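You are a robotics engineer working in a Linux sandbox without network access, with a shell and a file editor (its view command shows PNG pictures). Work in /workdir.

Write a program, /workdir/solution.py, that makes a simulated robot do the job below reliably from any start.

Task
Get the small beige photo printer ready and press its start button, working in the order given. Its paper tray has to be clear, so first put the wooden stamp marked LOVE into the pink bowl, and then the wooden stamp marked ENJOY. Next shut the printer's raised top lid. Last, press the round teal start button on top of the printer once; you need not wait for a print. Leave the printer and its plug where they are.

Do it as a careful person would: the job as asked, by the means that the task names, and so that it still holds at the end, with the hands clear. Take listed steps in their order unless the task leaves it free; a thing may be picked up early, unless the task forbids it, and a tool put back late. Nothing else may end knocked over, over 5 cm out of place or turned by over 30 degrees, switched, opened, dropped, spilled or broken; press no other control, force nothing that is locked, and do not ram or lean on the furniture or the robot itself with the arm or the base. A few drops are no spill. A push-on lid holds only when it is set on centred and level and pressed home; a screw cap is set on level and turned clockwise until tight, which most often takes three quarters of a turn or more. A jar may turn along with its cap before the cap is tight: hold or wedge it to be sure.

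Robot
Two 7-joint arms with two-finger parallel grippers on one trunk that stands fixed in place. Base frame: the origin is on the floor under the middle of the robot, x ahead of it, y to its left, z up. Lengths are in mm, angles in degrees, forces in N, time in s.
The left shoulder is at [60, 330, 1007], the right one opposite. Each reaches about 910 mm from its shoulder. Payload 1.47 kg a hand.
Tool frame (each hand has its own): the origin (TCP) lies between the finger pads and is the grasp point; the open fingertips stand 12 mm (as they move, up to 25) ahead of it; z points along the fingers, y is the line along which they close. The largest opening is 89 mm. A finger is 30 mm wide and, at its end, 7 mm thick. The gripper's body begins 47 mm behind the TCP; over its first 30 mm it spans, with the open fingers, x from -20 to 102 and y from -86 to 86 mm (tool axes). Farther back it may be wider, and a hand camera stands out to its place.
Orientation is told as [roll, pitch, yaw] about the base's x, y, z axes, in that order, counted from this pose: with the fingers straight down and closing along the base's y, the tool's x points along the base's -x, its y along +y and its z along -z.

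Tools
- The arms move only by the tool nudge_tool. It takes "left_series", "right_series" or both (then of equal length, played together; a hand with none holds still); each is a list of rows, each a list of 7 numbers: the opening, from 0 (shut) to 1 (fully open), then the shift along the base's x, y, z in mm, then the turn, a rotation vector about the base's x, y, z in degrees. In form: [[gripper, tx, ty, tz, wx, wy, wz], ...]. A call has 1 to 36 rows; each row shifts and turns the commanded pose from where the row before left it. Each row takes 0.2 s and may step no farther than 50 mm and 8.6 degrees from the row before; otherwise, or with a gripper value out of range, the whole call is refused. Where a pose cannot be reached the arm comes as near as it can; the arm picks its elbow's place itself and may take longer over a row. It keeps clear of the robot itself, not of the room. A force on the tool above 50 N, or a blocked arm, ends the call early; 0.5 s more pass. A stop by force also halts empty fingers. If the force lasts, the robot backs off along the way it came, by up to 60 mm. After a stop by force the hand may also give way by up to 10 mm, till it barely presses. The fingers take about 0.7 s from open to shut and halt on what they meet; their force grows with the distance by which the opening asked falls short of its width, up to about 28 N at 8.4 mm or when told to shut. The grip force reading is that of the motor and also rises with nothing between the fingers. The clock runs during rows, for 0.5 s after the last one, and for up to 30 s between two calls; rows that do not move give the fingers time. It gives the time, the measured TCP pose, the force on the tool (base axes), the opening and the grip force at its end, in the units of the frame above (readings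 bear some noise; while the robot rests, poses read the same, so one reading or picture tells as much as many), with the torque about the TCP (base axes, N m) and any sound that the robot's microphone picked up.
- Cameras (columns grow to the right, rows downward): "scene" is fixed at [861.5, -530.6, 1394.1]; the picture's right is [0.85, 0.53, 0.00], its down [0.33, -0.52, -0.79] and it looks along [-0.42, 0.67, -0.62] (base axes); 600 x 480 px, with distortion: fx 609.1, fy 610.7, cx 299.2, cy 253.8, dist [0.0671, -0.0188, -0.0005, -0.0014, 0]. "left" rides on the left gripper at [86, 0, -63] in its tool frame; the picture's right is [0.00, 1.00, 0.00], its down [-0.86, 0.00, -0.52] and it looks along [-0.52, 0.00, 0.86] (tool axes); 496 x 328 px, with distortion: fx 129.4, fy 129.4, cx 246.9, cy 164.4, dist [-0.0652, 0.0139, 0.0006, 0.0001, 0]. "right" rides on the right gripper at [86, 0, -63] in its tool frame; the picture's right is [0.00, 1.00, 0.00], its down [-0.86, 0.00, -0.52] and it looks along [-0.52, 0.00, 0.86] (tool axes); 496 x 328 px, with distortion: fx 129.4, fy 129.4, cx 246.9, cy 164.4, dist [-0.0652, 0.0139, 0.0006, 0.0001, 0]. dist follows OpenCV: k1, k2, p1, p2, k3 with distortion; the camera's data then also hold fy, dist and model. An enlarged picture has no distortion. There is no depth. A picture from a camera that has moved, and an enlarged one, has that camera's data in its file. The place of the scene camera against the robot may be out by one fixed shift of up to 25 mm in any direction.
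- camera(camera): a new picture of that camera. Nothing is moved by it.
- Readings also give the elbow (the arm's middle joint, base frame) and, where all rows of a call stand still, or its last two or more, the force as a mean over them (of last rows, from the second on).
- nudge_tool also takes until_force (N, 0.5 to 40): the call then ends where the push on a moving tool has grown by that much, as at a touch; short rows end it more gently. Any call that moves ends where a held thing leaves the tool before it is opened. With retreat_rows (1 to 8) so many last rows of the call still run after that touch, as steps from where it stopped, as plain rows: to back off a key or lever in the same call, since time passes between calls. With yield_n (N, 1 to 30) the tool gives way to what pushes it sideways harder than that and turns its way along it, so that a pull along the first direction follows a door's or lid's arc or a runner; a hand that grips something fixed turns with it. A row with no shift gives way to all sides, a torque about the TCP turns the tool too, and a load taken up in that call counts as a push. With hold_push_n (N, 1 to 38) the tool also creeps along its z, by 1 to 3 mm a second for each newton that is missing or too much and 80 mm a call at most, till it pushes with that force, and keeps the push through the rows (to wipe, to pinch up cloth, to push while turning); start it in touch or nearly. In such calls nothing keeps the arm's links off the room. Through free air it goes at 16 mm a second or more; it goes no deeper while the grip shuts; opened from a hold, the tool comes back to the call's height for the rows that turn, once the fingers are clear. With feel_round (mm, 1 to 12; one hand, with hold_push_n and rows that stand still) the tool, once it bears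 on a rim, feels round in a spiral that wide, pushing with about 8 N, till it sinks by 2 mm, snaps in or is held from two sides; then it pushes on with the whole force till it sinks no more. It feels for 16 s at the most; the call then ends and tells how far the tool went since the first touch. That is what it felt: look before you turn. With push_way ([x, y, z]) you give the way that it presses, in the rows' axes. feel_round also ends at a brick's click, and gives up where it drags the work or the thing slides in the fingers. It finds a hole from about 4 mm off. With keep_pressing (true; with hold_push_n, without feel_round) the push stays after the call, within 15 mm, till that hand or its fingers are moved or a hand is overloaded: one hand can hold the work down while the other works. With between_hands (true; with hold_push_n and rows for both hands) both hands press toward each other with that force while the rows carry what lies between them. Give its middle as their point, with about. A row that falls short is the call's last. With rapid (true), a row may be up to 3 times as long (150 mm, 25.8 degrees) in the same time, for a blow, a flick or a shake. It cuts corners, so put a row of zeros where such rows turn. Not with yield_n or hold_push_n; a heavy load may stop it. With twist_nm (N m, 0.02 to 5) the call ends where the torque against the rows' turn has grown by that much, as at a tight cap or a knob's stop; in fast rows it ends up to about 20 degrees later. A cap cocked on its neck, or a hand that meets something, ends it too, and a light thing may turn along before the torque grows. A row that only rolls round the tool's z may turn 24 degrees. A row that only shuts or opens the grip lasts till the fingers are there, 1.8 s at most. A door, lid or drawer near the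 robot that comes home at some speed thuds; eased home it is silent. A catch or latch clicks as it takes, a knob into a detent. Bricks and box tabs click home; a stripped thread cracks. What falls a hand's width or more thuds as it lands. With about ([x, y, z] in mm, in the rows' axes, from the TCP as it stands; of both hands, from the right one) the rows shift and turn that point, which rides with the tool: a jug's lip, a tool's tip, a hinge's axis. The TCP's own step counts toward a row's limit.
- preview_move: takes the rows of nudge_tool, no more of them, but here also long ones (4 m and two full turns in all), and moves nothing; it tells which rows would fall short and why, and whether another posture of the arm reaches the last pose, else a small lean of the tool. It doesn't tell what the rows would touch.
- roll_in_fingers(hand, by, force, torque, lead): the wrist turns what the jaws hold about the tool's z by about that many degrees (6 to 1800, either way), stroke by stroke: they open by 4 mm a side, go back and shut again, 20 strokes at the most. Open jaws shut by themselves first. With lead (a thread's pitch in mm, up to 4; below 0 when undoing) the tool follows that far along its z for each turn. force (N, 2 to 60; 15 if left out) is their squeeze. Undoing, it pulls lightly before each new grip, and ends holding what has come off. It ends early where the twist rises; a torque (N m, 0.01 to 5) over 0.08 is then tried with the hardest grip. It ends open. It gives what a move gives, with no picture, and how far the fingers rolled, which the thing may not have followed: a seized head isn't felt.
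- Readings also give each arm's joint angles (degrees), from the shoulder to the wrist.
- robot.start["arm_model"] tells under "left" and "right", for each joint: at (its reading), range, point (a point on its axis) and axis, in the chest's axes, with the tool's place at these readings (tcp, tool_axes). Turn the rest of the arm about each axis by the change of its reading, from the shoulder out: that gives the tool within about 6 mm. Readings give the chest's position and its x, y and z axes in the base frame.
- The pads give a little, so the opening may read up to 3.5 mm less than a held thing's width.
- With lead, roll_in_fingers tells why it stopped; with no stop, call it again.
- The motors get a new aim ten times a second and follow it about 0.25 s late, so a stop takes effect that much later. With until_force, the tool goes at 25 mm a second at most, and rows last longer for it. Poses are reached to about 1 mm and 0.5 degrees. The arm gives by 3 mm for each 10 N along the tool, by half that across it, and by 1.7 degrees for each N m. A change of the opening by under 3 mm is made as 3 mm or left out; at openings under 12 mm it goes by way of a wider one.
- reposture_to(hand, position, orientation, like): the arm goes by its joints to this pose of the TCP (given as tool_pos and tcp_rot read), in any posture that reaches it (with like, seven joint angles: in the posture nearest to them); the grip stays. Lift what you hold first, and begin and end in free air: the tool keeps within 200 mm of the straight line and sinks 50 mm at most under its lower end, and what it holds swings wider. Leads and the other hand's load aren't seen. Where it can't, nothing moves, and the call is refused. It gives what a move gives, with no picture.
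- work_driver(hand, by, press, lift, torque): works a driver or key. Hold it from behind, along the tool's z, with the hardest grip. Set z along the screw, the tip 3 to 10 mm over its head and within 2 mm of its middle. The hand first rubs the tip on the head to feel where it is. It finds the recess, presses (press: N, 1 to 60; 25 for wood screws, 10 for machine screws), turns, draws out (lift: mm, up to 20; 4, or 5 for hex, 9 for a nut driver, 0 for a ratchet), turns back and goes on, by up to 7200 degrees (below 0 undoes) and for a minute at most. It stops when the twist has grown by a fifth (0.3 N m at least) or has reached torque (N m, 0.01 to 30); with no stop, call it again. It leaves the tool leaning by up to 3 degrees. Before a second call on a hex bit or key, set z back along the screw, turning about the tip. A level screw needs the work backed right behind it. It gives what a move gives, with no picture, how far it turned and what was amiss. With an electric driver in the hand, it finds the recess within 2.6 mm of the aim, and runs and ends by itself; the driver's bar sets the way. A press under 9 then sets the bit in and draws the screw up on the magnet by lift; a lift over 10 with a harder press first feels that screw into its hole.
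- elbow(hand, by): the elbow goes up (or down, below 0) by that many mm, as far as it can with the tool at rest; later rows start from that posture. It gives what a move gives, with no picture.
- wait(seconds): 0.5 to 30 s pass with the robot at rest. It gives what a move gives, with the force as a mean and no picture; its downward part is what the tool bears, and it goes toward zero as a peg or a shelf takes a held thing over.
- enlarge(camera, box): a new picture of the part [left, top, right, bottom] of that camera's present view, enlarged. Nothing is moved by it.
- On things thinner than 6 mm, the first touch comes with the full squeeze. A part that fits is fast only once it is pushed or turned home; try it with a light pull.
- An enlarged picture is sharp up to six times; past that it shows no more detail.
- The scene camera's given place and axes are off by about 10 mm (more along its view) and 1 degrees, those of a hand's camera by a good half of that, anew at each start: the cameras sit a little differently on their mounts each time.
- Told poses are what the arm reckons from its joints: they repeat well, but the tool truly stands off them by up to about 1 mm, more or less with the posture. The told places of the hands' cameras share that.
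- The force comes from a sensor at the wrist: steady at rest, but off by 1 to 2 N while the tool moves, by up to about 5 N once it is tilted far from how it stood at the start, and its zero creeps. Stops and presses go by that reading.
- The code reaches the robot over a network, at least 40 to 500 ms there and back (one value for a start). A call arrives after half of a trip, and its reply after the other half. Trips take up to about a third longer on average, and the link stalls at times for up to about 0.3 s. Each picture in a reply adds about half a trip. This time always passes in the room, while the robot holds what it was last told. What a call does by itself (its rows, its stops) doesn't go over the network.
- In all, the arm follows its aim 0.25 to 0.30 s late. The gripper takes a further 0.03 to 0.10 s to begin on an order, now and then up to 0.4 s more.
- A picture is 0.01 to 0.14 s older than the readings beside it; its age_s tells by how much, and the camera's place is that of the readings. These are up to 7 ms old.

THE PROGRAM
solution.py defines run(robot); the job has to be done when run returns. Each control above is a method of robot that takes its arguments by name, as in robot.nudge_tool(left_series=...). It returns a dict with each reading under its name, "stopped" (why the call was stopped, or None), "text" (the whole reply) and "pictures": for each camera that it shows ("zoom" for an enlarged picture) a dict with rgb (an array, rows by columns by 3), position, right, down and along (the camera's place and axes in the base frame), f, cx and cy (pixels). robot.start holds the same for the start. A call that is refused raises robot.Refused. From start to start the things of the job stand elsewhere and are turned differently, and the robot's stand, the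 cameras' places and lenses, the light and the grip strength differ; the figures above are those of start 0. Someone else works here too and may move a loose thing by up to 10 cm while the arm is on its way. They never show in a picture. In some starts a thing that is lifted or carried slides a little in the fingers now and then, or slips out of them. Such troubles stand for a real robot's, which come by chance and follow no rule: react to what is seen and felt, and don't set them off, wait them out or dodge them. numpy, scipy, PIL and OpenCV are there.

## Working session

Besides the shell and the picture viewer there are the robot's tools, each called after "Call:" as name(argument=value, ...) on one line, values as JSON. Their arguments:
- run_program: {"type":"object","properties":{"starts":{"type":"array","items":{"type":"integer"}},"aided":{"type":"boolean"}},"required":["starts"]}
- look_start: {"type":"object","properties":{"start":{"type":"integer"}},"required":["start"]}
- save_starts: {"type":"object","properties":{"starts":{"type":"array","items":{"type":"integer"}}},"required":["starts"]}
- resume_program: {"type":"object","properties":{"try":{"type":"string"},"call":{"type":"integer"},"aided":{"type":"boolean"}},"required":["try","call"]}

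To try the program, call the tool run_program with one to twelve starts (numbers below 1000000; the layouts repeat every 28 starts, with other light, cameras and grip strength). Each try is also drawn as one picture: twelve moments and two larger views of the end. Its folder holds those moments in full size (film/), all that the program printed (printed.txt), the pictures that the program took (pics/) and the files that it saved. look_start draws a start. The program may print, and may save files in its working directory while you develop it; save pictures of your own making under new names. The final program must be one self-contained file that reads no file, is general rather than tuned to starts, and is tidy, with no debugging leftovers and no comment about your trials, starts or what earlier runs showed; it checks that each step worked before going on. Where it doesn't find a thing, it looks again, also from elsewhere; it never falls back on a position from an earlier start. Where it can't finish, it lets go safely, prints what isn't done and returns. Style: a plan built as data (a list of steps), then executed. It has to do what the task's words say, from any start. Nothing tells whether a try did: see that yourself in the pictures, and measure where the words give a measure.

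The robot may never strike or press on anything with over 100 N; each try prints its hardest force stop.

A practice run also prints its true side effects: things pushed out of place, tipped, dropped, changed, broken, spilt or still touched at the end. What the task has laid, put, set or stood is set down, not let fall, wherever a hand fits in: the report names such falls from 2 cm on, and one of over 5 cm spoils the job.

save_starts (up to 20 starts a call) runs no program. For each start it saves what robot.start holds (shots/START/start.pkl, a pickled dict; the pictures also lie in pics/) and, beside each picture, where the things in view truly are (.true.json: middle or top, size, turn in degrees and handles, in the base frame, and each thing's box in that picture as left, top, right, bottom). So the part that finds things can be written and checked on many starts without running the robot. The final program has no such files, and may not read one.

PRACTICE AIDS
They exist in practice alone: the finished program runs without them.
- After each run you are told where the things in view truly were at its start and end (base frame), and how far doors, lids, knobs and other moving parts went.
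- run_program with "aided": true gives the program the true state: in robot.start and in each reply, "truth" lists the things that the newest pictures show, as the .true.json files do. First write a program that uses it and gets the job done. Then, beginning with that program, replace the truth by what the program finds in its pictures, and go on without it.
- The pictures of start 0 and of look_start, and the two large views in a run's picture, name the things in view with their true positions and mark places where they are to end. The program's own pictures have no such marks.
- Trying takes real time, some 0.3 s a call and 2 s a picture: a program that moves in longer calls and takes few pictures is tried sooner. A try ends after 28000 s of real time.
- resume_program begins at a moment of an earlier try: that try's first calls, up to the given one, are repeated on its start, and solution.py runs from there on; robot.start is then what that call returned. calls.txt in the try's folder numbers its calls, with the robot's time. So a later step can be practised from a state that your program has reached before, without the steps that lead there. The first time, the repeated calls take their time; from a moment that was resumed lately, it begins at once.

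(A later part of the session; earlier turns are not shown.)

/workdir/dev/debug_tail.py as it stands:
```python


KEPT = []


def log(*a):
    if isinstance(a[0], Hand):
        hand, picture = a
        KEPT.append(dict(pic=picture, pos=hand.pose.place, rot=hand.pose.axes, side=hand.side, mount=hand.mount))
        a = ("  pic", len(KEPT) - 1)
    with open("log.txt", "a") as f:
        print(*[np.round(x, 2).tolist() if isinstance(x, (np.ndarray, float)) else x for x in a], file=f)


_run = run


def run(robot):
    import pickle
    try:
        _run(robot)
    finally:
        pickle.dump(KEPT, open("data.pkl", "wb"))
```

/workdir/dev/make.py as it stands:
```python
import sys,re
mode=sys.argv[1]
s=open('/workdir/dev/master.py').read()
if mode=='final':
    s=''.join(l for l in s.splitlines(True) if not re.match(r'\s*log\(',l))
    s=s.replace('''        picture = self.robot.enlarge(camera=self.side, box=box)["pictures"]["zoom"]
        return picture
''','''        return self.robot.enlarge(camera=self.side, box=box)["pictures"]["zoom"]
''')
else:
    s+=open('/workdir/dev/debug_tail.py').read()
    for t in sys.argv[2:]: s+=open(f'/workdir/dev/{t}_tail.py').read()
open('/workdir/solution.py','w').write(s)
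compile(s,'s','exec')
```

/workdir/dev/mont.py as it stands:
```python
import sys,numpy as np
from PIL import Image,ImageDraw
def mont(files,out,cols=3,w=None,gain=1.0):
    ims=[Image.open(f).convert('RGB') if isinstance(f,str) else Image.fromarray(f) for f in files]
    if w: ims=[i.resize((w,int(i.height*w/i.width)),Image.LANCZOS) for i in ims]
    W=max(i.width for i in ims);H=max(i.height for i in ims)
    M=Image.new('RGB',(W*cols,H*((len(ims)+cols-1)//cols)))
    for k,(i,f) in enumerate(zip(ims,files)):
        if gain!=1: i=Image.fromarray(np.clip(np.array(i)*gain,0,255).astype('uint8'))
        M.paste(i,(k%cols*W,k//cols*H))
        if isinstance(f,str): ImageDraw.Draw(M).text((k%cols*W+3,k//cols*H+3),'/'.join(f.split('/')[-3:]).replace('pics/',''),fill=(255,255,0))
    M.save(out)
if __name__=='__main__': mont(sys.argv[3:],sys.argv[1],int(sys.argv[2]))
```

Call:
run_program(starts=[400,401,402,403,404,405,406,407])

```text
start 400: the program ran to its end; ended at 140 s after 73 calls; force stops 0; side effects: none; picture: runs/030_start400/film.png
truly, at the start (base frame, mm): love stamp middle [640.0, -80.0, 799.0], turned -90.0 degrees; pink bead bowl middle [596.0, 185.0, 780.0], turned 113.0 degrees; enjoy stamp middle [695.0, -80.0, 799.0], turned -90.0 degrees; printer lid middle [839.0, -80.0, 859.0], turned to 44.7 degrees (shut 0.0, open 100.0); print key middle [776.0, -142.0, 831.0], slid to -0.0 (shut 0.0, open 3.0)
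truly, at the end (base frame, mm): love stamp middle [583.0, 191.0, 784.0], turned -115.0 degrees; pink bead bowl middle [596.0, 185.0, 780.0], turned 114.0 degrees; enjoy stamp middle [612.0, 177.0, 794.0], turned -116.0 degrees; printer lid middle [827.0, -80.0, 832.0], turned to -0.0 degrees (shut 0.0, open 100.0); print key middle [776.0, -142.0, 831.0], slid to -0.0 (shut 0.0, open 3.0)
truly, parts that move: printer lid turns from 0 (shut) to 100 (open) degrees: 44.7 at the start, -0 to 44.7 on the way, -0 at the end; print key slides from 0 (shut) to 3 (open) mm: -0 at the start, -0 to 3 on the way, -0 at the end; pink page turns from 0 (shut) to 186 (open) degrees: 10.6 at the start, 10.6 to 10.6 on the way, 10.6 at the end; teal page turns from 0 (shut) to 182 (open) degrees: 6.8 at the start, 6.8 to 6.8 on the way, 6.8 at the end; gold dotted page turns from 0 (shut) to 178 (open) degrees: 3.2 at the start, 3.2 to 3.2 on the way, 3.2 at the end; album cover turns from 0 (shut) to 194 (open) degrees: 139.3 at the start, 139.3 to 139.3 on the way, 139.3 at the end; lamp button slides from 0 (shut) to 4 (open) mm: -0 at the start, -0 to -0 on the way, -0 at the end
gain [0.39 0.47]
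Done.

start 401: the program ran to its end; ended at 153 s after 72 calls; force stops 0; side effects: none; picture: runs/030_start401/film.png
truly, at the start (base frame, mm): love stamp middle [590.0, -130.0, 799.0], turned -90.0 degrees; pink bead bowl middle [529.0, 57.0, 780.0], turned 124.0 degrees; enjoy stamp middle [645.0, -130.0, 799.0], turned -90.0 degrees; printer lid middle [789.0, -130.0, 859.0], turned to 44.7 degrees (shut 0.0, open 100.0); print key middle [726.0, -192.0, 831.0], slid to -0.0 (shut 0.0, open 3.0)
truly, at the end (base frame, mm): love stamp middle [516.0, 59.0, 783.0], turned -100.0 degrees; pink bead bowl middle [530.0, 57.0, 780.0], turned 124.0 degrees; enjoy stamp middle [547.0, 54.0, 796.0], turned -100.0 degrees; printer lid middle [777.0, -130.0, 832.0], turned to -0.0 degrees (shut 0.0, open 100.0); print key middle [726.0, -192.0, 831.0], slid to -0.0 (shut 0.0, open 3.0)
truly, parts that move: printer lid turns from 0 (shut) to 100 (open) degrees: 44.7 at the start, -0 to 44.7 on the way, -0 at the end; print key slides from 0 (shut) to 3 (open) mm: -0 at the start, -0 to 3 on the way, -0 at the end; album cover turns from 0 (shut) to 194 (open) degrees: 139.3 at the start, 139.3 to 139.3 on the way, 139.3 at the end; pink page turns from 0 (shut) to 186 (open) degrees: 10.6 at the start, 10.6 to 10.6 on the way, 10.6 at the end; teal page turns from 0 (shut) to 182 (open) degrees: 6.8 at the start, 6.8 to 6.8 on the way, 6.8 at the end; gold dotted page turns from 0 (shut) to 178 (open) degrees: 3.2 at the start, 3.2 to 3.2 on the way, 3.2 at the end
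gain [2.87 3.02]
Done.

start 402: the program ran to its end; ended at 133 s after 75 calls; force stops 0; side effects: none; picture: runs/030_start402/film.png
truly, at the start (base frame, mm): love stamp middle [640.0, -80.0, 799.0], turned -90.0 degrees; pink bead bowl middle [538.0, 126.0, 780.0], turned 27.0 degrees; enjoy stamp middle [695.0, -80.0, 799.0], turned -90.0 degrees; printer lid middle [839.0, -80.0, 859.0], turned to 44.7 degrees (shut 0.0, open 100.0); print key middle [776.0, -142.0, 831.0], slid to -0.0 (shut 0.0, open 3.0)
truly, at the end (base frame, mm): love stamp middle [526.0, 131.0, 783.0], turned -113.0 degrees; pink bead bowl middle [538.0, 126.0, 780.0], turned 28.0 degrees; enjoy stamp middle [555.0, 119.0, 796.0], turned -112.0 degrees; printer lid middle [827.0, -80.0, 832.0], turned to -0.0 degrees (shut 0.0, open 100.0); print key middle [776.0, -142.0, 831.0], slid to -0.0 (shut 0.0, open 3.0)
truly, parts that move: printer lid turns from 0 (shut) to 100 (open) degrees: 44.7 at the start, -0 to 44.7 on the way, -0 at the end; print key slides from 0 (shut) to 3 (open) mm: -0 at the start, -0 to 3 on the way, -0 at the end; pink page turns from 0 (shut) to 186 (open) degrees: 10.6 at the start, 10.6 to 10.6 on the way, 10.6 at the end; teal page turns from 0 (shut) to 182 (open) degrees: 6.8 at the start, 6.8 to 6.8 on the way, 6.8 at the end; gold dotted page turns from 0 (shut) to 178 (open) degrees: 3.2 at the start, 3.2 to 3.2 on the way, 3.2 at the end; album cover turns from 0 (shut) to 194 (open) degrees: 139.3 at the start, 139.3 to 139.3 on the way, 139.3 at the end
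gain [2.9  2.57]
Done.

start 403: the program ran to its end; ended at 136 s after 72 calls; force stops 0; side effects: none; picture: runs/030_start403/film.png
truly, at the start (base frame, mm): love stamp middle [590.0, -30.0, 799.0], turned -90.0 degrees; pink bead bowl middle [562.0, 143.0, 780.0], turned 85.0 degrees; enjoy stamp middle [645.0, -30.0, 799.0], turned -90.0 degrees; printer lid middle [789.0, -30.0, 859.0], turned to 44.7 degrees (shut 0.0, open 100.0); print key middle [726.0, -92.0, 831.0], slid to -0.0 (shut 0.0, open 3.0); blank chipboard tag middle [738.0, -240.0, 764.0], turned -87.0 degrees
truly, at the end (base frame, mm): love stamp middle [549.0, 136.0, 784.0], turned -61.0 degrees; pink bead bowl middle [562.0, 143.0, 780.0], turned 84.0 degrees; enjoy stamp middle [577.0, 151.0, 795.0], turned -62.0 degrees; printer lid middle [777.0, -30.0, 832.0], turned to -0.0 degrees (shut 0.0, open 100.0); print key middle [726.0, -92.0, 831.0], slid to -0.0 (shut 0.0, open 3.0)
truly, parts that move: printer lid turns from 0 (shut) to 100 (open) degrees: 44.7 at the start, -0 to 44.7 on the way, -0 at the end; print key slides from 0 (shut) to 3 (open) mm: -0 at the start, -0 to 3 on the way, -0 at the end; pink page turns from 0 (shut) to 186 (open) degrees: 10.6 at the start, 10.6 to 10.6 on the way, 10.6 at the end; teal page turns from 0 (shut) to 182 (open) degrees: 6.8 at the start, 6.8 to 6.8 on the way, 6.8 at the end; gold dotted page turns from 0 (shut) to 178 (open) degrees: 3.2 at the start, 3.2 to 3.2 on the way, 3.2 at the end; album cover turns from 0 (shut) to 194 (open) degrees: 139.3 at the start, 139.3 to 139.3 on the way, 139.3 at the end
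gain [2.74 2.92]
Done.

start 404: the program ran to its end; ended at 125 s after 75 calls; force stops 0; side effects: none; picture: runs/030_start404/film.png
truly, at the start (base frame, mm): love stamp middle [640.0, -80.0, 799.0], turned -90.0 degrees; pink bead bowl middle [664.0, 90.0, 780.0], turned -4.0 degrees; enjoy stamp middle [695.0, -80.0, 799.0], turned -90.0 degrees; printer lid middle [839.0, -80.0, 859.0], turned to 44.7 degrees (shut 0.0, open 100.0); print key middle [776.0, -142.0, 831.0], slid to -0.0 (shut 0.0, open 3.0)
truly, at the end (base frame, mm): love stamp middle [651.0, 86.0, 784.0], turned -72.0 degrees; pink bead bowl middle [665.0, 90.0, 780.0], turned -4.0 degrees; enjoy stamp middle [681.0, 95.0, 795.0], turned -74.0 degrees; printer lid middle [827.0, -80.0, 832.0], turned to -0.0 degrees (shut 0.0, open 100.0); print key middle [776.0, -142.0, 831.0], slid to -0.0 (shut 0.0, open 3.0)
truly, parts that move: printer lid turns from 0 (shut) to 100 (open) degrees: 44.7 at the start, -0 to 44.7 on the way, -0 at the end; print key slides from 0 (shut) to 3 (open) mm: -0 at the start, -0 to 3 on the way, -0 at the end; pink page turns from 0 (shut) to 186 (open) degrees: 10.6 at the start, 10.6 to 10.6 on the way, 10.6 at the end; teal page turns from 0 (shut) to 182 (open) degrees: 6.8 at the start, 6.8 to 6.8 on the way, 6.8 at the end; gold dotted page turns from 0 (shut) to 178 (open) degrees: 3.2 at the start, 3.2 to 3.2 on the way, 3.2 at the end; album cover turns from 0 (shut) to 194 (open) degrees: 139.3 at the start, 139.3 to 139.3 on the way, 139.3 at the end
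gain [2.56 2.37]
Done.

start 405: the program ran to its end; ended at 137 s after 72 calls; force stops 0; side effects: none; picture: runs/030_start405/film.png
truly, at the start (base frame, mm): love stamp middle [640.0, -80.0, 799.0], turned -90.0 degrees; pink bead bowl middle [601.0, 305.0, 780.0], turned 89.0 degrees; enjoy stamp middle [695.0, -80.0, 799.0], turned -90.0 degrees; printer lid middle [839.0, -80.0, 859.0], turned to 44.7 degrees (shut 0.0, open 100.0); print key middle [776.0, -142.0, 831.0], slid to -0.0 (shut 0.0, open 3.0)
truly, at the end (base frame, mm): love stamp middle [596.0, 296.0, 783.0], turned -32.0 degrees; pink bead bowl middle [602.0, 306.0, 780.0], turned 89.0 degrees; enjoy stamp middle [613.0, 322.0, 797.0], turned -35.0 degrees; printer lid middle [827.0, -80.0, 832.0], turned to -0.0 degrees (shut 0.0, open 100.0); print key middle [776.0, -142.0, 831.0], slid to -0.0 (shut 0.0, open 3.0)
truly, parts that move: printer lid turns from 0 (shut) to 100 (open) degrees: 44.7 at the start, -0 to 44.7 on the way, -0 at the end; print key slides from 0 (shut) to 3 (open) mm: -0 at the start, -0 to 3 on the way, -0 at the end; pink page turns from 0 (shut) to 186 (open) degrees: 10.6 at the start, 10.6 to 10.6 on the way, 10.6 at the end; teal page turns from 0 (shut) to 182 (open) degrees: 6.8 at the start, 6.8 to 6.8 on the way, 6.8 at the end; gold dotted page turns from 0 (shut) to 178 (open) degrees: 3.2 at the start, 3.2 to 3.2 on the way, 3.2 at the end; album cover turns from 0 (shut) to 194 (open) degrees: 139.3 at the start, 139.3 to 139.3 on the way, 139.3 at the end
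gain [2.77 3.12]
Done.

start 406: the program ran to its end; ended at 150 s after 79 calls; force stops 0; side effects: none; picture: runs/030_start406/film.png
truly, at the start (base frame, mm): love stamp middle [640.0, -80.0, 799.0], turned -90.0 degrees; pink bead bowl middle [512.0, 186.0, 780.0], turned -127.0 degrees; enjoy stamp middle [695.0, -80.0, 799.0], turned -90.0 degrees; printer lid middle [839.0, -80.0, 859.0], turned to 44.7 degrees (shut 0.0, open 100.0); print key middle [776.0, -142.0, 831.0], slid to -0.0 (shut 0.0, open 3.0)
truly, at the end (base frame, mm): love stamp middle [497.0, 188.0, 784.0], turned -101.0 degrees; pink bead bowl middle [512.0, 185.0, 780.0], turned -127.0 degrees; enjoy stamp middle [529.0, 182.0, 794.0], turned -101.0 degrees; printer lid middle [827.0, -80.0, 832.0], turned to -0.0 degrees (shut 0.0, open 100.0); print key middle [776.0, -142.0, 831.0], slid to -0.0 (shut 0.0, open 3.0)
truly, parts that move: printer lid turns from 0 (shut) to 100 (open) degrees: 44.7 at the start, -0 to 44.7 on the way, -0 at the end; print key slides from 0 (shut) to 3 (open) mm: -0 at the start, -0 to 3 on the way, -0 at the end; pink page turns from 0 (shut) to 186 (open) degrees: 10.6 at the start, 10.6 to 10.6 on the way, 10.6 at the end; teal page turns from 0 (shut) to 182 (open) degrees: 6.8 at the start, 6.8 to 6.8 on the way, 6.8 at the end; gold dotted page turns from 0 (shut) to 178 (open) degrees: 3.2 at the start, 3.2 to 3.2 on the way, 3.2 at the end; album cover turns from 0 (shut) to 194 (open) degrees: 139.3 at the start, 139.3 to 139.3 on the way, 139.3 at the end
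gain [3.1  2.81]
Done.

start 407: the program ran to its end; ended at 148 s after 73 calls; force stops 0; side effects: none; picture: runs/030_start407/film.png
truly, at the start (base frame, mm): love stamp middle [640.0, -130.0, 799.0], turned -90.0 degrees; pink bead bowl middle [647.0, 220.0, 780.0], turned 126.0 degrees; enjoy stamp middle [695.0, -130.0, 799.0], turned -90.0 degrees; printer lid middle [839.0, -130.0, 859.0], turned to 44.7 degrees (shut 0.0, open 100.0); print key middle [776.0, -192.0, 831.0], slid to -0.0 (shut 0.0, open 3.0)
truly, at the end (base frame, mm): love stamp middle [636.0, 223.0, 784.0], turned -110.0 degrees; pink bead bowl middle [650.0, 219.0, 780.0], turned 126.0 degrees; enjoy stamp middle [665.0, 213.0, 794.0], turned -109.0 degrees; printer lid middle [827.0, -130.0, 832.0], turned to -0.0 degrees (shut 0.0, open 100.0); print key middle [776.0, -192.0, 831.0], slid to -0.0 (shut 0.0, open 3.0)
truly, parts that move: printer lid turns from 0 (shut) to 100 (open) degrees: 44.7 at the start, -0 to 44.7 on the way, -0 at the end; print key slides from 0 (shut) to 3 (open) mm: -0 at the start, -0 to 3 on the way, -0 at the end; pink page turns from 0 (shut) to 186 (open) degrees: 10.6 at the start, 10.6 to 10.6 on the way, 10.6 at the end; teal page turns from 0 (shut) to 182 (open) degrees: 6.8 at the start, 6.8 to 6.8 on the way, 6.8 at the end; gold dotted page turns from 0 (shut) to 178 (open) degrees: 3.2 at the start, 3.2 to 3.2 on the way, 3.2 at the end; album cover turns from 0 (shut) to 194 (open) degrees: 139.3 at the start, 139.3 to 139.3 on the way, 139.3 at the end; lamp button slides from 0 (shut) to 4 (open) mm: -0 at the start, -0 to -0 on the way, -0 at the end
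gain [0.39 0.48]
Done.
```

```bash
cd /workdir; python3 dev/make.py final && awk 'length>120{print FILENAME": "FNR}' solution.py; grep -n "log(" solution.py; diff runs/026_start99/solution.py solution.py; md5sum solution.py
```

```text
211:        self.colours = np.log(self.rgb + 6)
210c210,211
<         self.colours = np.log(blurred(picture["rgb"].astype(np.float32), 0.7) + 6)
---
>         self.rgb = blurred(picture["rgb"].astype(np.float32), 0.7)
>         self.colours = np.log(self.rgb + 6)
216a218,221
>     def pinkness(self):
>         """Where the picture is washed out to white, the colour is lost and may well be pink."""
>         return self.tint(1, -2, 1) + np.clip((self.rgb[..., 1:].min(2) - 215) / 35, 0, 1) / 4
> 
304c309
<     pink = view.tint(1, -2, 1)
---
>     pink = view.pinkness()
318c323
<     pink = sample(blurred(view.tint(1, -2, 1), 1.5), view.project(bowl(grid)))
---
>     pink = sample(blurred(view.pinkness(), 1.5), view.project(bowl(grid)))
539c544,545
<         self.filling = []  # what the stamps in the bowl cover of it
---
>         self.covered = 0  # the area that the stamps in the bowl cover of it
>         self.last_offset = None  # of the last stamp in the bowl from its middle, toward berth_yaw
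663c669
<         if len(self.filling) == 0:
---
>         if self.last_offset is None:
665c671
<         room = np.clip(-self.filling[:, 0].mean() / 11, -1, 1)
---
>         room = np.clip(-self.last_offset / 11, -1, 1)
684c690
<         yaws = [self.berth_yaw] if len(self.filling) else sorted(handy + np.arange(-70, 81, 10), key=cost)
---
>         yaws = sorted(handy + np.arange(-70, 81, 10), key=cost) if self.last_offset is None else [self.berth_yaw]
817c823,824
<         filling = find_filling(view, level(*self.bowl, self.berth_yaw))
---
>         bowl = level(*self.bowl, self.berth_yaw)
>         filling = find_filling(view, bowl)
823c830
<             inside = word in self.released and len(filling) > len(self.filling) + 600
---
>             inside = word in self.released and len(filling) > self.covered + 600
825c832,833
<             self.filling = filling
---
>             self.covered = len(filling)
>             self.last_offset = bowl.inverse()(stamp.place)[0] if stamp else filling[:, 0].mean()
54e8a99c5895dc40950eff7e0c4c14c8  solution.py
```

Call:
run_program(starts=[105,106,107,108,109,110,111,112,113,114,115,116])

```text
start 105: the program ran to its end; ended at 137 s after 79 calls; force stops 0; side effects: none; picture: runs/031_start105/film.png
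truly, at the start (base frame, mm): love stamp middle [640.0, -80.0, 799.0], turned -90.0 degrees; pink bead bowl middle [493.0, 75.0, 780.0], turned -67.0 degrees; enjoy stamp middle [695.0, -80.0, 799.0], turned -90.0 degrees; printer lid middle [839.0, -80.0, 859.0], turned to 44.7 degrees (shut 0.0, open 100.0); print key middle [776.0, -142.0, 831.0], slid to -0.0 (shut 0.0, open 3.0)
truly, at the end (base frame, mm): love stamp middle [484.0, 75.0, 784.0], turned -91.0 degrees; pink bead bowl middle [499.0, 75.0, 780.0], turned -68.0 degrees; enjoy stamp middle [516.0, 75.0, 794.0], turned -92.0 degrees; printer lid middle [827.0, -80.0, 832.0], turned to -0.0 degrees (shut 0.0, open 100.0); print key middle [776.0, -142.0, 831.0], slid to -0.0 (shut 0.0, open 3.0)
truly, parts that move: printer lid turns from 0 (shut) to 100 (open) degrees: 44.7 at the start, -0 to 44.7 on the way, -0 at the end; print key slides from 0 (shut) to 3 (open) mm: -0 at the start, -0 to 3 on the way, -0 at the end; pink page turns from 0 (shut) to 186 (open) degrees: 10.6 at the start, 10.6 to 10.6 on the way, 10.6 at the end; teal page turns from 0 (shut) to 182 (open) degrees: 6.8 at the start, 6.8 to 6.8 on the way, 6.8 at the end; gold dotted page turns from 0 (shut) to 178 (open) degrees: 3.2 at the start, 3.2 to 3.2 on the way, 3.2 at the end; album cover turns from 0 (shut) to 194 (open) degrees: 139.3 at the start, 139.3 to 139.3 on the way, 139.3 at the end
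Trying to put the stamp ENJOY into the bowl: the stamp ENJOY is gone from where it was.
Done.

start 106: the program ran to its end; ended at 133 s after 74 calls; force stops 0; side effects: none; picture: runs/031_start106/film.png
truly, at the start (base frame, mm): love stamp middle [640.0, -130.0, 799.0], turned -90.0 degrees; pink bead bowl middle [549.0, 232.0, 780.0], turned -10.0 degrees; enjoy stamp middle [695.0, -130.0, 799.0], turned -90.0 degrees; printer lid middle [839.0, -130.0, 859.0], turned to 44.7 degrees (shut 0.0, open 100.0); print key middle [776.0, -192.0, 831.0], slid to -0.0 (shut 0.0, open 3.0)
truly, at the end (base frame, mm): love stamp middle [538.0, 234.0, 784.0], turned -110.0 degrees; pink bead bowl middle [552.0, 230.0, 780.0], turned -9.0 degrees; enjoy stamp middle [568.0, 224.0, 795.0], turned -110.0 degrees; printer lid middle [827.0, -130.0, 832.0], turned to -0.0 degrees (shut 0.0, open 100.0); print key middle [776.0, -192.0, 831.0], slid to -0.0 (shut 0.0, open 3.0)
truly, parts that move: printer lid turns from 0 (shut) to 100 (open) degrees: 44.7 at the start, -0 to 44.7 on the way, -0 at the end; print key slides from 0 (shut) to 3 (open) mm: -0 at the start, -0 to 3 on the way, -0 at the end; pink page turns from 0 (shut) to 186 (open) degrees: 10.6 at the start, 10.6 to 10.6 on the way, 10.6 at the end; teal page turns from 0 (shut) to 182 (open) degrees: 6.8 at the start, 6.8 to 6.8 on the way, 6.8 at the end; gold dotted page turns from 0 (shut) to 178 (open) degrees: 3.2 at the start, 3.2 to 3.2 on the way, 3.2 at the end; album cover turns from 0 (shut) to 194 (open) degrees: 139.3 at the start, 139.3 to 139.3 on the way, 139.3 at the end
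Done.

start 107: the program ran to its end; ended at 142 s after 71 calls; force stops 0; side effects: none; picture: runs/031_start107/film.png
truly, at the start (base frame, mm): love stamp middle [590.0, -30.0, 799.0], turned -90.0 degrees; pink bead bowl middle [642.0, 394.0, 780.0], turned 148.0 degrees; enjoy stamp middle [645.0, -30.0, 799.0], turned -90.0 degrees; printer lid middle [789.0, -30.0, 859.0], turned to 44.7 degrees (shut 0.0, open 100.0); print key middle [726.0, -92.0, 831.0], slid to -0.0 (shut 0.0, open 3.0)
truly, at the end (base frame, mm): love stamp middle [632.0, 384.0, 784.0], turned -44.0 degrees; pink bead bowl middle [642.0, 394.0, 780.0], turned 148.0 degrees; enjoy stamp middle [654.0, 406.0, 795.0], turned -44.0 degrees; printer lid middle [777.0, -30.0, 832.0], turned to -0.0 degrees (shut 0.0, open 100.0); print key middle [726.0, -92.0, 831.0], slid to -0.0 (shut 0.0, open 3.0)
truly, parts that move: printer lid turns from 0 (shut) to 100 (open) degrees: 44.7 at the start, -0 to 44.7 on the way, -0 at the end; print key slides from 0 (shut) to 3 (open) mm: -0 at the start, -0 to 3 on the way, -0 at the end; pink page turns from 0 (shut) to 186 (open) degrees: 10.6 at the start, 10.6 to 10.6 on the way, 10.6 at the end; teal page turns from 0 (shut) to 182 (open) degrees: 6.8 at the start, 6.8 to 6.8 on the way, 6.8 at the end; gold dotted page turns from 0 (shut) to 178 (open) degrees: 3.2 at the start, 3.2 to 3.2 on the way, 3.2 at the end; album cover turns from 0 (shut) to 194 (open) degrees: 139.3 at the start, 139.3 to 139.3 on the way, 139.3 at the end; lamp button slides from 0 (shut) to 4 (open) mm: -0 at the start, -0 to -0 on the way, -0 at the end
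Done.

start 108: the program ran to its end; ended at 139 s after 72 calls; force stops 0; side effects: none; picture: runs/031_start108/film.png
truly, at the start (base frame, mm): love stamp middle [640.0, -80.0, 799.0], turned -90.0 degrees; pink bead bowl middle [620.0, 193.0, 780.0], turned -133.0 degrees; enjoy stamp middle [695.0, -80.0, 799.0], turned -90.0 degrees; printer lid middle [839.0, -80.0, 859.0], turned to 44.7 degrees (shut 0.0, open 100.0); print key middle [776.0, -142.0, 831.0], slid to -0.0 (shut 0.0, open 3.0)
truly, at the end (base frame, mm): love stamp middle [608.0, 201.0, 784.0], turned -124.0 degrees; pink bead bowl middle [620.0, 192.0, 780.0], turned -133.0 degrees; enjoy stamp middle [635.0, 182.0, 795.0], turned -125.0 degrees; printer lid middle [827.0, -80.0, 832.0], turned to -0.0 degrees (shut 0.0, open 100.0); print key middle [776.0, -142.0, 831.0], slid to -0.0 (shut 0.0, open 3.0)
truly, parts that move: printer lid turns from 0 (shut) to 100 (open) degrees: 44.7 at the start, -0 to 44.7 on the way, -0 at the end; print key slides from 0 (shut) to 3 (open) mm: -0 at the start, -0 to 3 on the way, -0 at the end; pink page turns from 0 (shut) to 186 (open) degrees: 10.6 at the start, 10.6 to 10.6 on the way, 10.6 at the end; teal page turns from 0 (shut) to 182 (open) degrees: 6.8 at the start, 6.8 to 6.8 on the way, 6.8 at the end; gold dotted page turns from 0 (shut) to 178 (open) degrees: 3.2 at the start, 3.2 to 3.2 on the way, 3.2 at the end; album cover turns from 0 (shut) to 194 (open) degrees: 139.3 at the start, 139.3 to 139.3 on the way, 139.3 at the end
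Done.

start 109: the program ran to its end; ended at 125 s after 72 calls; force stops 0; side effects: none; picture: runs/031_start109/film.png
truly, at the start (base frame, mm): love stamp middle [640.0, -130.0, 799.0], turned -90.0 degrees; pink bead bowl middle [587.0, 125.0, 780.0], turned 10.0 degrees; enjoy stamp middle [695.0, -130.0, 799.0], turned -90.0 degrees; printer lid middle [839.0, -130.0, 859.0], turned to 44.7 degrees (shut 0.0, open 100.0); print key middle [776.0, -192.0, 831.0], slid to -0.0 (shut 0.0, open 3.0)
truly, at the end (base frame, mm): love stamp middle [577.0, 136.0, 784.0], turned -141.0 degrees; pink bead bowl middle [587.0, 125.0, 780.0], turned 11.0 degrees; enjoy stamp middle [597.0, 112.0, 794.0], turned -141.0 degrees; printer lid middle [827.0, -130.0, 832.0], turned to -0.0 degrees (shut 0.0, open 100.0); print key middle [776.0, -192.0, 831.0], slid to -0.0 (shut 0.0, open 3.0)
truly, parts that move: printer lid turns from 0 (shut) to 100 (open) degrees: 44.7 at the start, -0 to 44.7 on the way, -0 at the end; print key slides from 0 (shut) to 3 (open) mm: -0 at the start, -0 to 3 on the way, -0 at the end; pink page turns from 0 (shut) to 186 (open) degrees: 10.6 at the start, 10.6 to 10.6 on the way, 10.6 at the end; teal page turns from 0 (shut) to 182 (open) degrees: 6.8 at the start, 6.8 to 6.8 on the way, 6.8 at the end; gold dotted page turns from 0 (shut) to 178 (open) degrees: 3.2 at the start, 3.2 to 3.2 on the way, 3.2 at the end; album cover turns from 0 (shut) to 194 (open) degrees: 139.3 at the start, 139.3 to 139.3 on the way, 139.3 at the end
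Done.

start 110: the program ran to its end; ended at 128 s after 71 calls; force stops 0; side effects: none; picture: runs/031_start110/film.png
truly, at the start (base frame, mm): love stamp middle [640.0, -80.0, 799.0], turned -90.0 degrees; pink bead bowl middle [502.0, 217.0, 780.0], turned 174.0 degrees; enjoy stamp middle [695.0, -80.0, 799.0], turned -90.0 degrees; printer lid middle [839.0, -80.0, 859.0], turned to 44.7 degrees (shut 0.0, open 100.0); print key middle [776.0, -142.0, 831.0], slid to -0.0 (shut 0.0, open 3.0)
truly, at the end (base frame, mm): love stamp middle [489.0, 215.0, 784.0], turned -84.0 degrees; pink bead bowl middle [505.0, 216.0, 780.0], turned 174.0 degrees; enjoy stamp middle [521.0, 218.0, 793.0], turned -84.0 degrees; printer lid middle [827.0, -80.0, 832.0], turned to -0.0 degrees (shut 0.0, open 100.0); print key middle [776.0, -142.0, 831.0], slid to -0.0 (shut 0.0, open 3.0)
truly, parts that move: printer lid turns from 0 (shut) to 100 (open) degrees: 44.7 at the start, -0 to 44.7 on the way, -0 at the end; print key slides from 0 (shut) to 3 (open) mm: -0 at the start, -0 to 3 on the way, -0 at the end; pink page turns from 0 (shut) to 186 (open) degrees: 10.6 at the start, 10.6 to 10.6 on the way, 10.6 at the end; teal page turns from 0 (shut) to 182 (open) degrees: 6.8 at the start, 6.8 to 6.8 on the way, 6.8 at the end; gold dotted page turns from 0 (shut) to 178 (open) degrees: 3.2 at the start, 3.2 to 3.2 on the way, 3.2 at the end; album cover turns from 0 (shut) to 194 (open) degrees: 139.3 at the start, 139.3 to 139.3 on the way, 139.3 at the end
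Done.

start 111: the program ran to its end; ended at 152 s after 72 calls; force stops 0; side effects: none; picture: runs/031_start111/film.png
truly, at the start (base frame, mm): love stamp middle [590.0, -130.0, 799.0], turned -90.0 degrees; pink bead bowl middle [473.0, -121.0, 780.0], turned 138.0 degrees; enjoy stamp middle [645.0, -130.0, 799.0], turned -90.0 degrees; printer lid middle [789.0, -130.0, 859.0], turned to 44.7 degrees (shut 0.0, open 100.0); print key middle [726.0, -192.0, 831.0], slid to -0.0 (shut 0.0, open 3.0); album cover middle [802.0, 248.0, 822.0], turned to 139.3 degrees (shut 0.0, open 194.0)
truly, at the end (base frame, mm): love stamp middle [463.0, -120.0, 784.0], turned -97.0 degrees; pink bead bowl middle [472.0, -121.0, 780.0], turned 137.0 degrees; enjoy stamp middle [490.0, -124.0, 797.0], turned -97.0 degrees; printer lid middle [777.0, -130.0, 832.0], turned to -0.0 degrees (shut 0.0, open 100.0); print key middle [726.0, -192.0, 831.0], slid to -0.0 (shut 0.0, open 3.0)
truly, parts that move: printer lid turns from 0 (shut) to 100 (open) degrees: 44.7 at the start, -0 to 44.7 on the way, -0 at the end; print key slides from 0 (shut) to 3 (open) mm: -0 at the start, -0 to 3 on the way, -0 at the end; album cover turns from 0 (shut) to 194 (open) degrees: 139.3 at the start, 139.3 to 139.3 on the way, 139.3 at the end; pink page turns from 0 (shut) to 186 (open) degrees: 10.6 at the start, 10.6 to 10.6 on the way, 10.6 at the end; teal page turns from 0 (shut) to 182 (open) degrees: 6.8 at the start, 6.8 to 6.8 on the way, 6.8 at the end; gold dotted page turns from 0 (shut) to 178 (open) degrees: 3.2 at the start, 3.2 to 3.2 on the way, 3.2 at the end
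Done.

start 112: the program ran to its end; ended at 131 s after 73 calls; force stops 0; side effects: none; picture: runs/031_start112/film.png
truly, at the start (base frame, mm): love stamp middle [640.0, -80.0, 799.0], turned -90.0 degrees; pink bead bowl middle [516.0, 95.0, 780.0], turned -46.0 degrees; enjoy stamp middle [695.0, -80.0, 799.0], turned -90.0 degrees; printer lid middle [839.0, -80.0, 859.0], turned to 44.7 degrees (shut 0.0, open 100.0); print key middle [776.0, -142.0, 831.0], slid to -0.0 (shut 0.0, open 3.0)
truly, at the end (base frame, mm): love stamp middle [505.0, 95.0, 784.0], turned -97.0 degrees; pink bead bowl middle [521.0, 93.0, 780.0], turned -46.0 degrees; enjoy stamp middle [538.0, 91.0, 793.0], turned -97.0 degrees; printer lid middle [827.0, -80.0, 832.0], turned to -0.0 degrees (shut 0.0, open 100.0); print key middle [776.0, -142.0, 831.0], slid to -0.0 (shut 0.0, open 3.0)
truly, parts that move: printer lid turns from 0 (shut) to 100 (open) degrees: 44.7 at the start, -0 to 44.7 on the way, -0 at the end; print key slides from 0 (shut) to 3 (open) mm: -0 at the start, -0 to 3 on the way, -0 at the end; pink page turns from 0 (shut) to 186 (open) degrees: 10.6 at the start, 10.6 to 10.6 on the way, 10.6 at the end; teal page turns from 0 (shut) to 182 (open) degrees: 6.8 at the start, 6.8 to 6.8 on the way, 6.8 at the end; gold dotted page turns from 0 (shut) to 178 (open) degrees: 3.2 at the start, 3.2 to 3.2 on the way, 3.2 at the end; album cover turns from 0 (shut) to 194 (open) degrees: 139.3 at the start, 139.3 to 139.3 on the way, 139.3 at the end
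Done.

start 113: the program ran to its end; ended at 152 s after 72 calls; force stops 0; side effects: none; picture: runs/031_start113/film.png
truly, at the start (base frame, mm): love stamp middle [640.0, -130.0, 799.0], turned -90.0 degrees; pink bead bowl middle [681.0, 249.0, 780.0], turned 89.0 degrees; enjoy stamp middle [695.0, -130.0, 799.0], turned -90.0 degrees; printer lid middle [839.0, -130.0, 859.0], turned to 44.7 degrees (shut 0.0, open 100.0); print key middle [776.0, -192.0, 831.0], slid to -0.0 (shut 0.0, open 3.0)
truly, at the end (base frame, mm): love stamp middle [675.0, 238.0, 784.0], turned -27.0 degrees; pink bead bowl middle [681.0, 250.0, 780.0], turned 89.0 degrees; enjoy stamp middle [689.0, 265.0, 796.0], turned -27.0 degrees; printer lid middle [827.0, -130.0, 832.0], turned to -0.0 degrees (shut 0.0, open 100.0); print key middle [776.0, -192.0, 831.0], slid to -0.0 (shut 0.0, open 3.0)
truly, parts that move: printer lid turns from 0 (shut) to 100 (open) degrees: 44.7 at the start, -0 to 44.7 on the way, -0 at the end; print key slides from 0 (shut) to 3 (open) mm: -0 at the start, -0 to 3 on the way, -0 at the end; pink page turns from 0 (shut) to 186 (open) degrees: 10.6 at the start, 10.6 to 10.6 on the way, 10.6 at the end; teal page turns from 0 (shut) to 182 (open) degrees: 6.8 at the start, 6.8 to 6.8 on the way, 6.8 at the end; gold dotted page turns from 0 (shut) to 178 (open) degrees: 3.2 at the start, 3.2 to 3.2 on the way, 3.2 at the end; album cover turns from 0 (shut) to 194 (open) degrees: 139.3 at the start, 139.3 to 139.3 on the way, 139.3 at the end; lamp button slides from 0 (shut) to 4 (open) mm: -0 at the start, -0 to -0 on the way, -0 at the end
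Done.

start 114: the program ran to its end; ended at 136 s after 71 calls; force stops 0; side effects: none; picture: runs/031_start114/film.png
truly, at the start (base frame, mm): love stamp middle [640.0, -80.0, 799.0], turned -90.0 degrees; pink bead bowl middle [653.0, 173.0, 780.0], turned 118.0 degrees; enjoy stamp middle [695.0, -80.0, 799.0], turned -90.0 degrees; printer lid middle [839.0, -80.0, 859.0], turned to 44.7 degrees (shut 0.0, open 100.0); print key middle [776.0, -142.0, 831.0], slid to -0.0 (shut 0.0, open 3.0); photo printer middle [748.0, -80.0, 794.0], turned -90.0 degrees
truly, at the end (base frame, mm): love stamp middle [639.0, 179.0, 784.0], turned -114.0 degrees; pink bead bowl middle [654.0, 173.0, 780.0], turned 118.0 degrees; enjoy stamp middle [669.0, 166.0, 793.0], turned -113.0 degrees; printer lid middle [827.0, -80.0, 832.0], turned to -0.0 degrees (shut 0.0, open 100.0); print key middle [776.0, -142.0, 831.0], slid to -0.0 (shut 0.0, open 3.0)
truly, parts that move: printer lid turns from 0 (shut) to 100 (open) degrees: 44.7 at the start, -0 to 44.7 on the way, -0 at the end; print key slides from 0 (shut) to 3 (open) mm: -0 at the start, -0 to 3 on the way, -0 at the end; pink page turns from 0 (shut) to 186 (open) degrees: 10.6 at the start, 10.6 to 10.6 on the way, 10.6 at the end; teal page turns from 0 (shut) to 182 (open) degrees: 6.8 at the start, 6.8 to 6.8 on the way, 6.8 at the end; gold dotted page turns from 0 (shut) to 178 (open) degrees: 3.2 at the start, 3.2 to 3.2 on the way, 3.2 at the end; album cover turns from 0 (shut) to 194 (open) degrees: 139.3 at the start, 139.3 to 139.3 on the way, 139.3 at the end
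Done.

start 115: the program ran to its end; ended at 137 s after 74 calls; force stops 0; side effects: none; picture: runs/031_start115/film.png
truly, at the start (base frame, mm): love stamp middle [640.0, -30.0, 799.0], turned -90.0 degrees; pink bead bowl middle [588.0, 331.0, 780.0], turned 77.0 degrees; enjoy stamp middle [695.0, -30.0, 799.0], turned -90.0 degrees; printer lid middle [839.0, -30.0, 859.0], turned to 44.7 degrees (shut 0.0, open 100.0); print key middle [776.0, -92.0, 831.0], slid to -0.0 (shut 0.0, open 3.0)
truly, at the end (base frame, mm): love stamp middle [581.0, 319.0, 784.0], turned -30.0 degrees; pink bead bowl middle [589.0, 332.0, 780.0], turned 77.0 degrees; enjoy stamp middle [597.0, 347.0, 794.0], turned -29.0 degrees; printer lid middle [827.0, -30.0, 832.0], turned to -0.0 degrees (shut 0.0, open 100.0); print key middle [776.0, -92.0, 831.0], slid to -0.0 (shut 0.0, open 3.0)
truly, parts that move: printer lid turns from 0 (shut) to 100 (open) degrees: 44.7 at the start, -0 to 44.7 on the way, -0 at the end; print key slides from 0 (shut) to 3 (open) mm: -0 at the start, -0 to 3 on the way, -0 at the end; pink page turns from 0 (shut) to 186 (open) degrees: 10.6 at the start, 10.6 to 10.6 on the way, 10.6 at the end; teal page turns from 0 (shut) to 182 (open) degrees: 6.8 at the start, 6.8 to 6.8 on the way, 6.8 at the end; gold dotted page turns from 0 (shut) to 178 (open) degrees: 3.2 at the start, 3.2 to 3.2 on the way, 3.2 at the end; album cover turns from 0 (shut) to 194 (open) degrees: 139.3 at the start, 139.3 to 139.3 on the way, 139.3 at the end; lamp button slides from 0 (shut) to 4 (open) mm: -0 at the start, -0 to -0 on the way, -0 at the end
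Done.

start 116: the program ran to its end; ended at 130 s after 72 calls; force stops 0; side effects: none; picture: runs/031_start116/film.png
truly, at the start (base frame, mm): love stamp middle [640.0, -130.0, 799.0], turned -90.0 degrees; pink bead bowl middle [679.0, 155.0, 780.0], turned 176.0 degrees; enjoy stamp middle [695.0, -130.0, 799.0], turned -90.0 degrees; printer lid middle [839.0, -130.0, 859.0], turned to 44.7 degrees (shut 0.0, open 100.0); print key middle [776.0, -192.0, 831.0], slid to -0.0 (shut 0.0, open 3.0)
truly, at the end (base frame, mm): love stamp middle [666.0, 161.0, 784.0], turned -115.0 degrees; pink bead bowl middle [679.0, 155.0, 780.0], turned 175.0 degrees; enjoy stamp middle [694.0, 148.0, 794.0], turned -115.0 degrees; printer lid middle [827.0, -130.0, 832.0], turned to -0.0 degrees (shut 0.0, open 100.0); print key middle [776.0, -192.0, 831.0], slid to -0.0 (shut 0.0, open 3.0)
truly, parts that move: printer lid turns from 0 (shut) to 100 (open) degrees: 44.7 at the start, -0 to 44.7 on the way, -0 at the end; print key slides from 0 (shut) to 3 (open) mm: -0 at the start, -0 to 3 on the way, -0 at the end; pink page turns from 0 (shut) to 186 (open) degrees: 10.6 at the start, 10.6 to 10.6 on the way, 10.6 at the end; teal page turns from 0 (shut) to 182 (open) degrees: 6.8 at the start, 6.8 to 6.8 on the way, 6.8 at the end; gold dotted page turns from 0 (shut) to 178 (open) degrees: 3.2 at the start, 3.2 to 3.2 on the way, 3.2 at the end; album cover turns from 0 (shut) to 194 (open) degrees: 139.3 at the start, 139.3 to 139.3 on the way, 139.3 at the end
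Done.
```

```bash
cd /workdir; ls runs/031_start105/pics | grep zoom.png | tr '\n' ' '; python3 - <<'E'
import sys,glob
sys.path.insert(0,'dev')
from mont import mont
fs=sorted(glob.glob('runs/031_start105/pics/*_zoom.png'))
mont(fs[9:21],'/tmp/m.png',4,w=380,gain=1.8)
E
```

```text
006_zoom.png 007_zoom.png 010_zoom.png 012_zoom.png 015_zoom.png 017_zoom.png 019_zoom.png 025_zoom.png 027_zoom.png 035_zoom.png 037_zoom.png 040_zoom.png 044_zoom.png 046_zoom.png 049_zoom.png 051_zoom.png 056_zoom.png 058_zoom.png 067_zoom.png 071_zoom.png 072_zoom.png 082_zoom.png 084_zoom.png 
```

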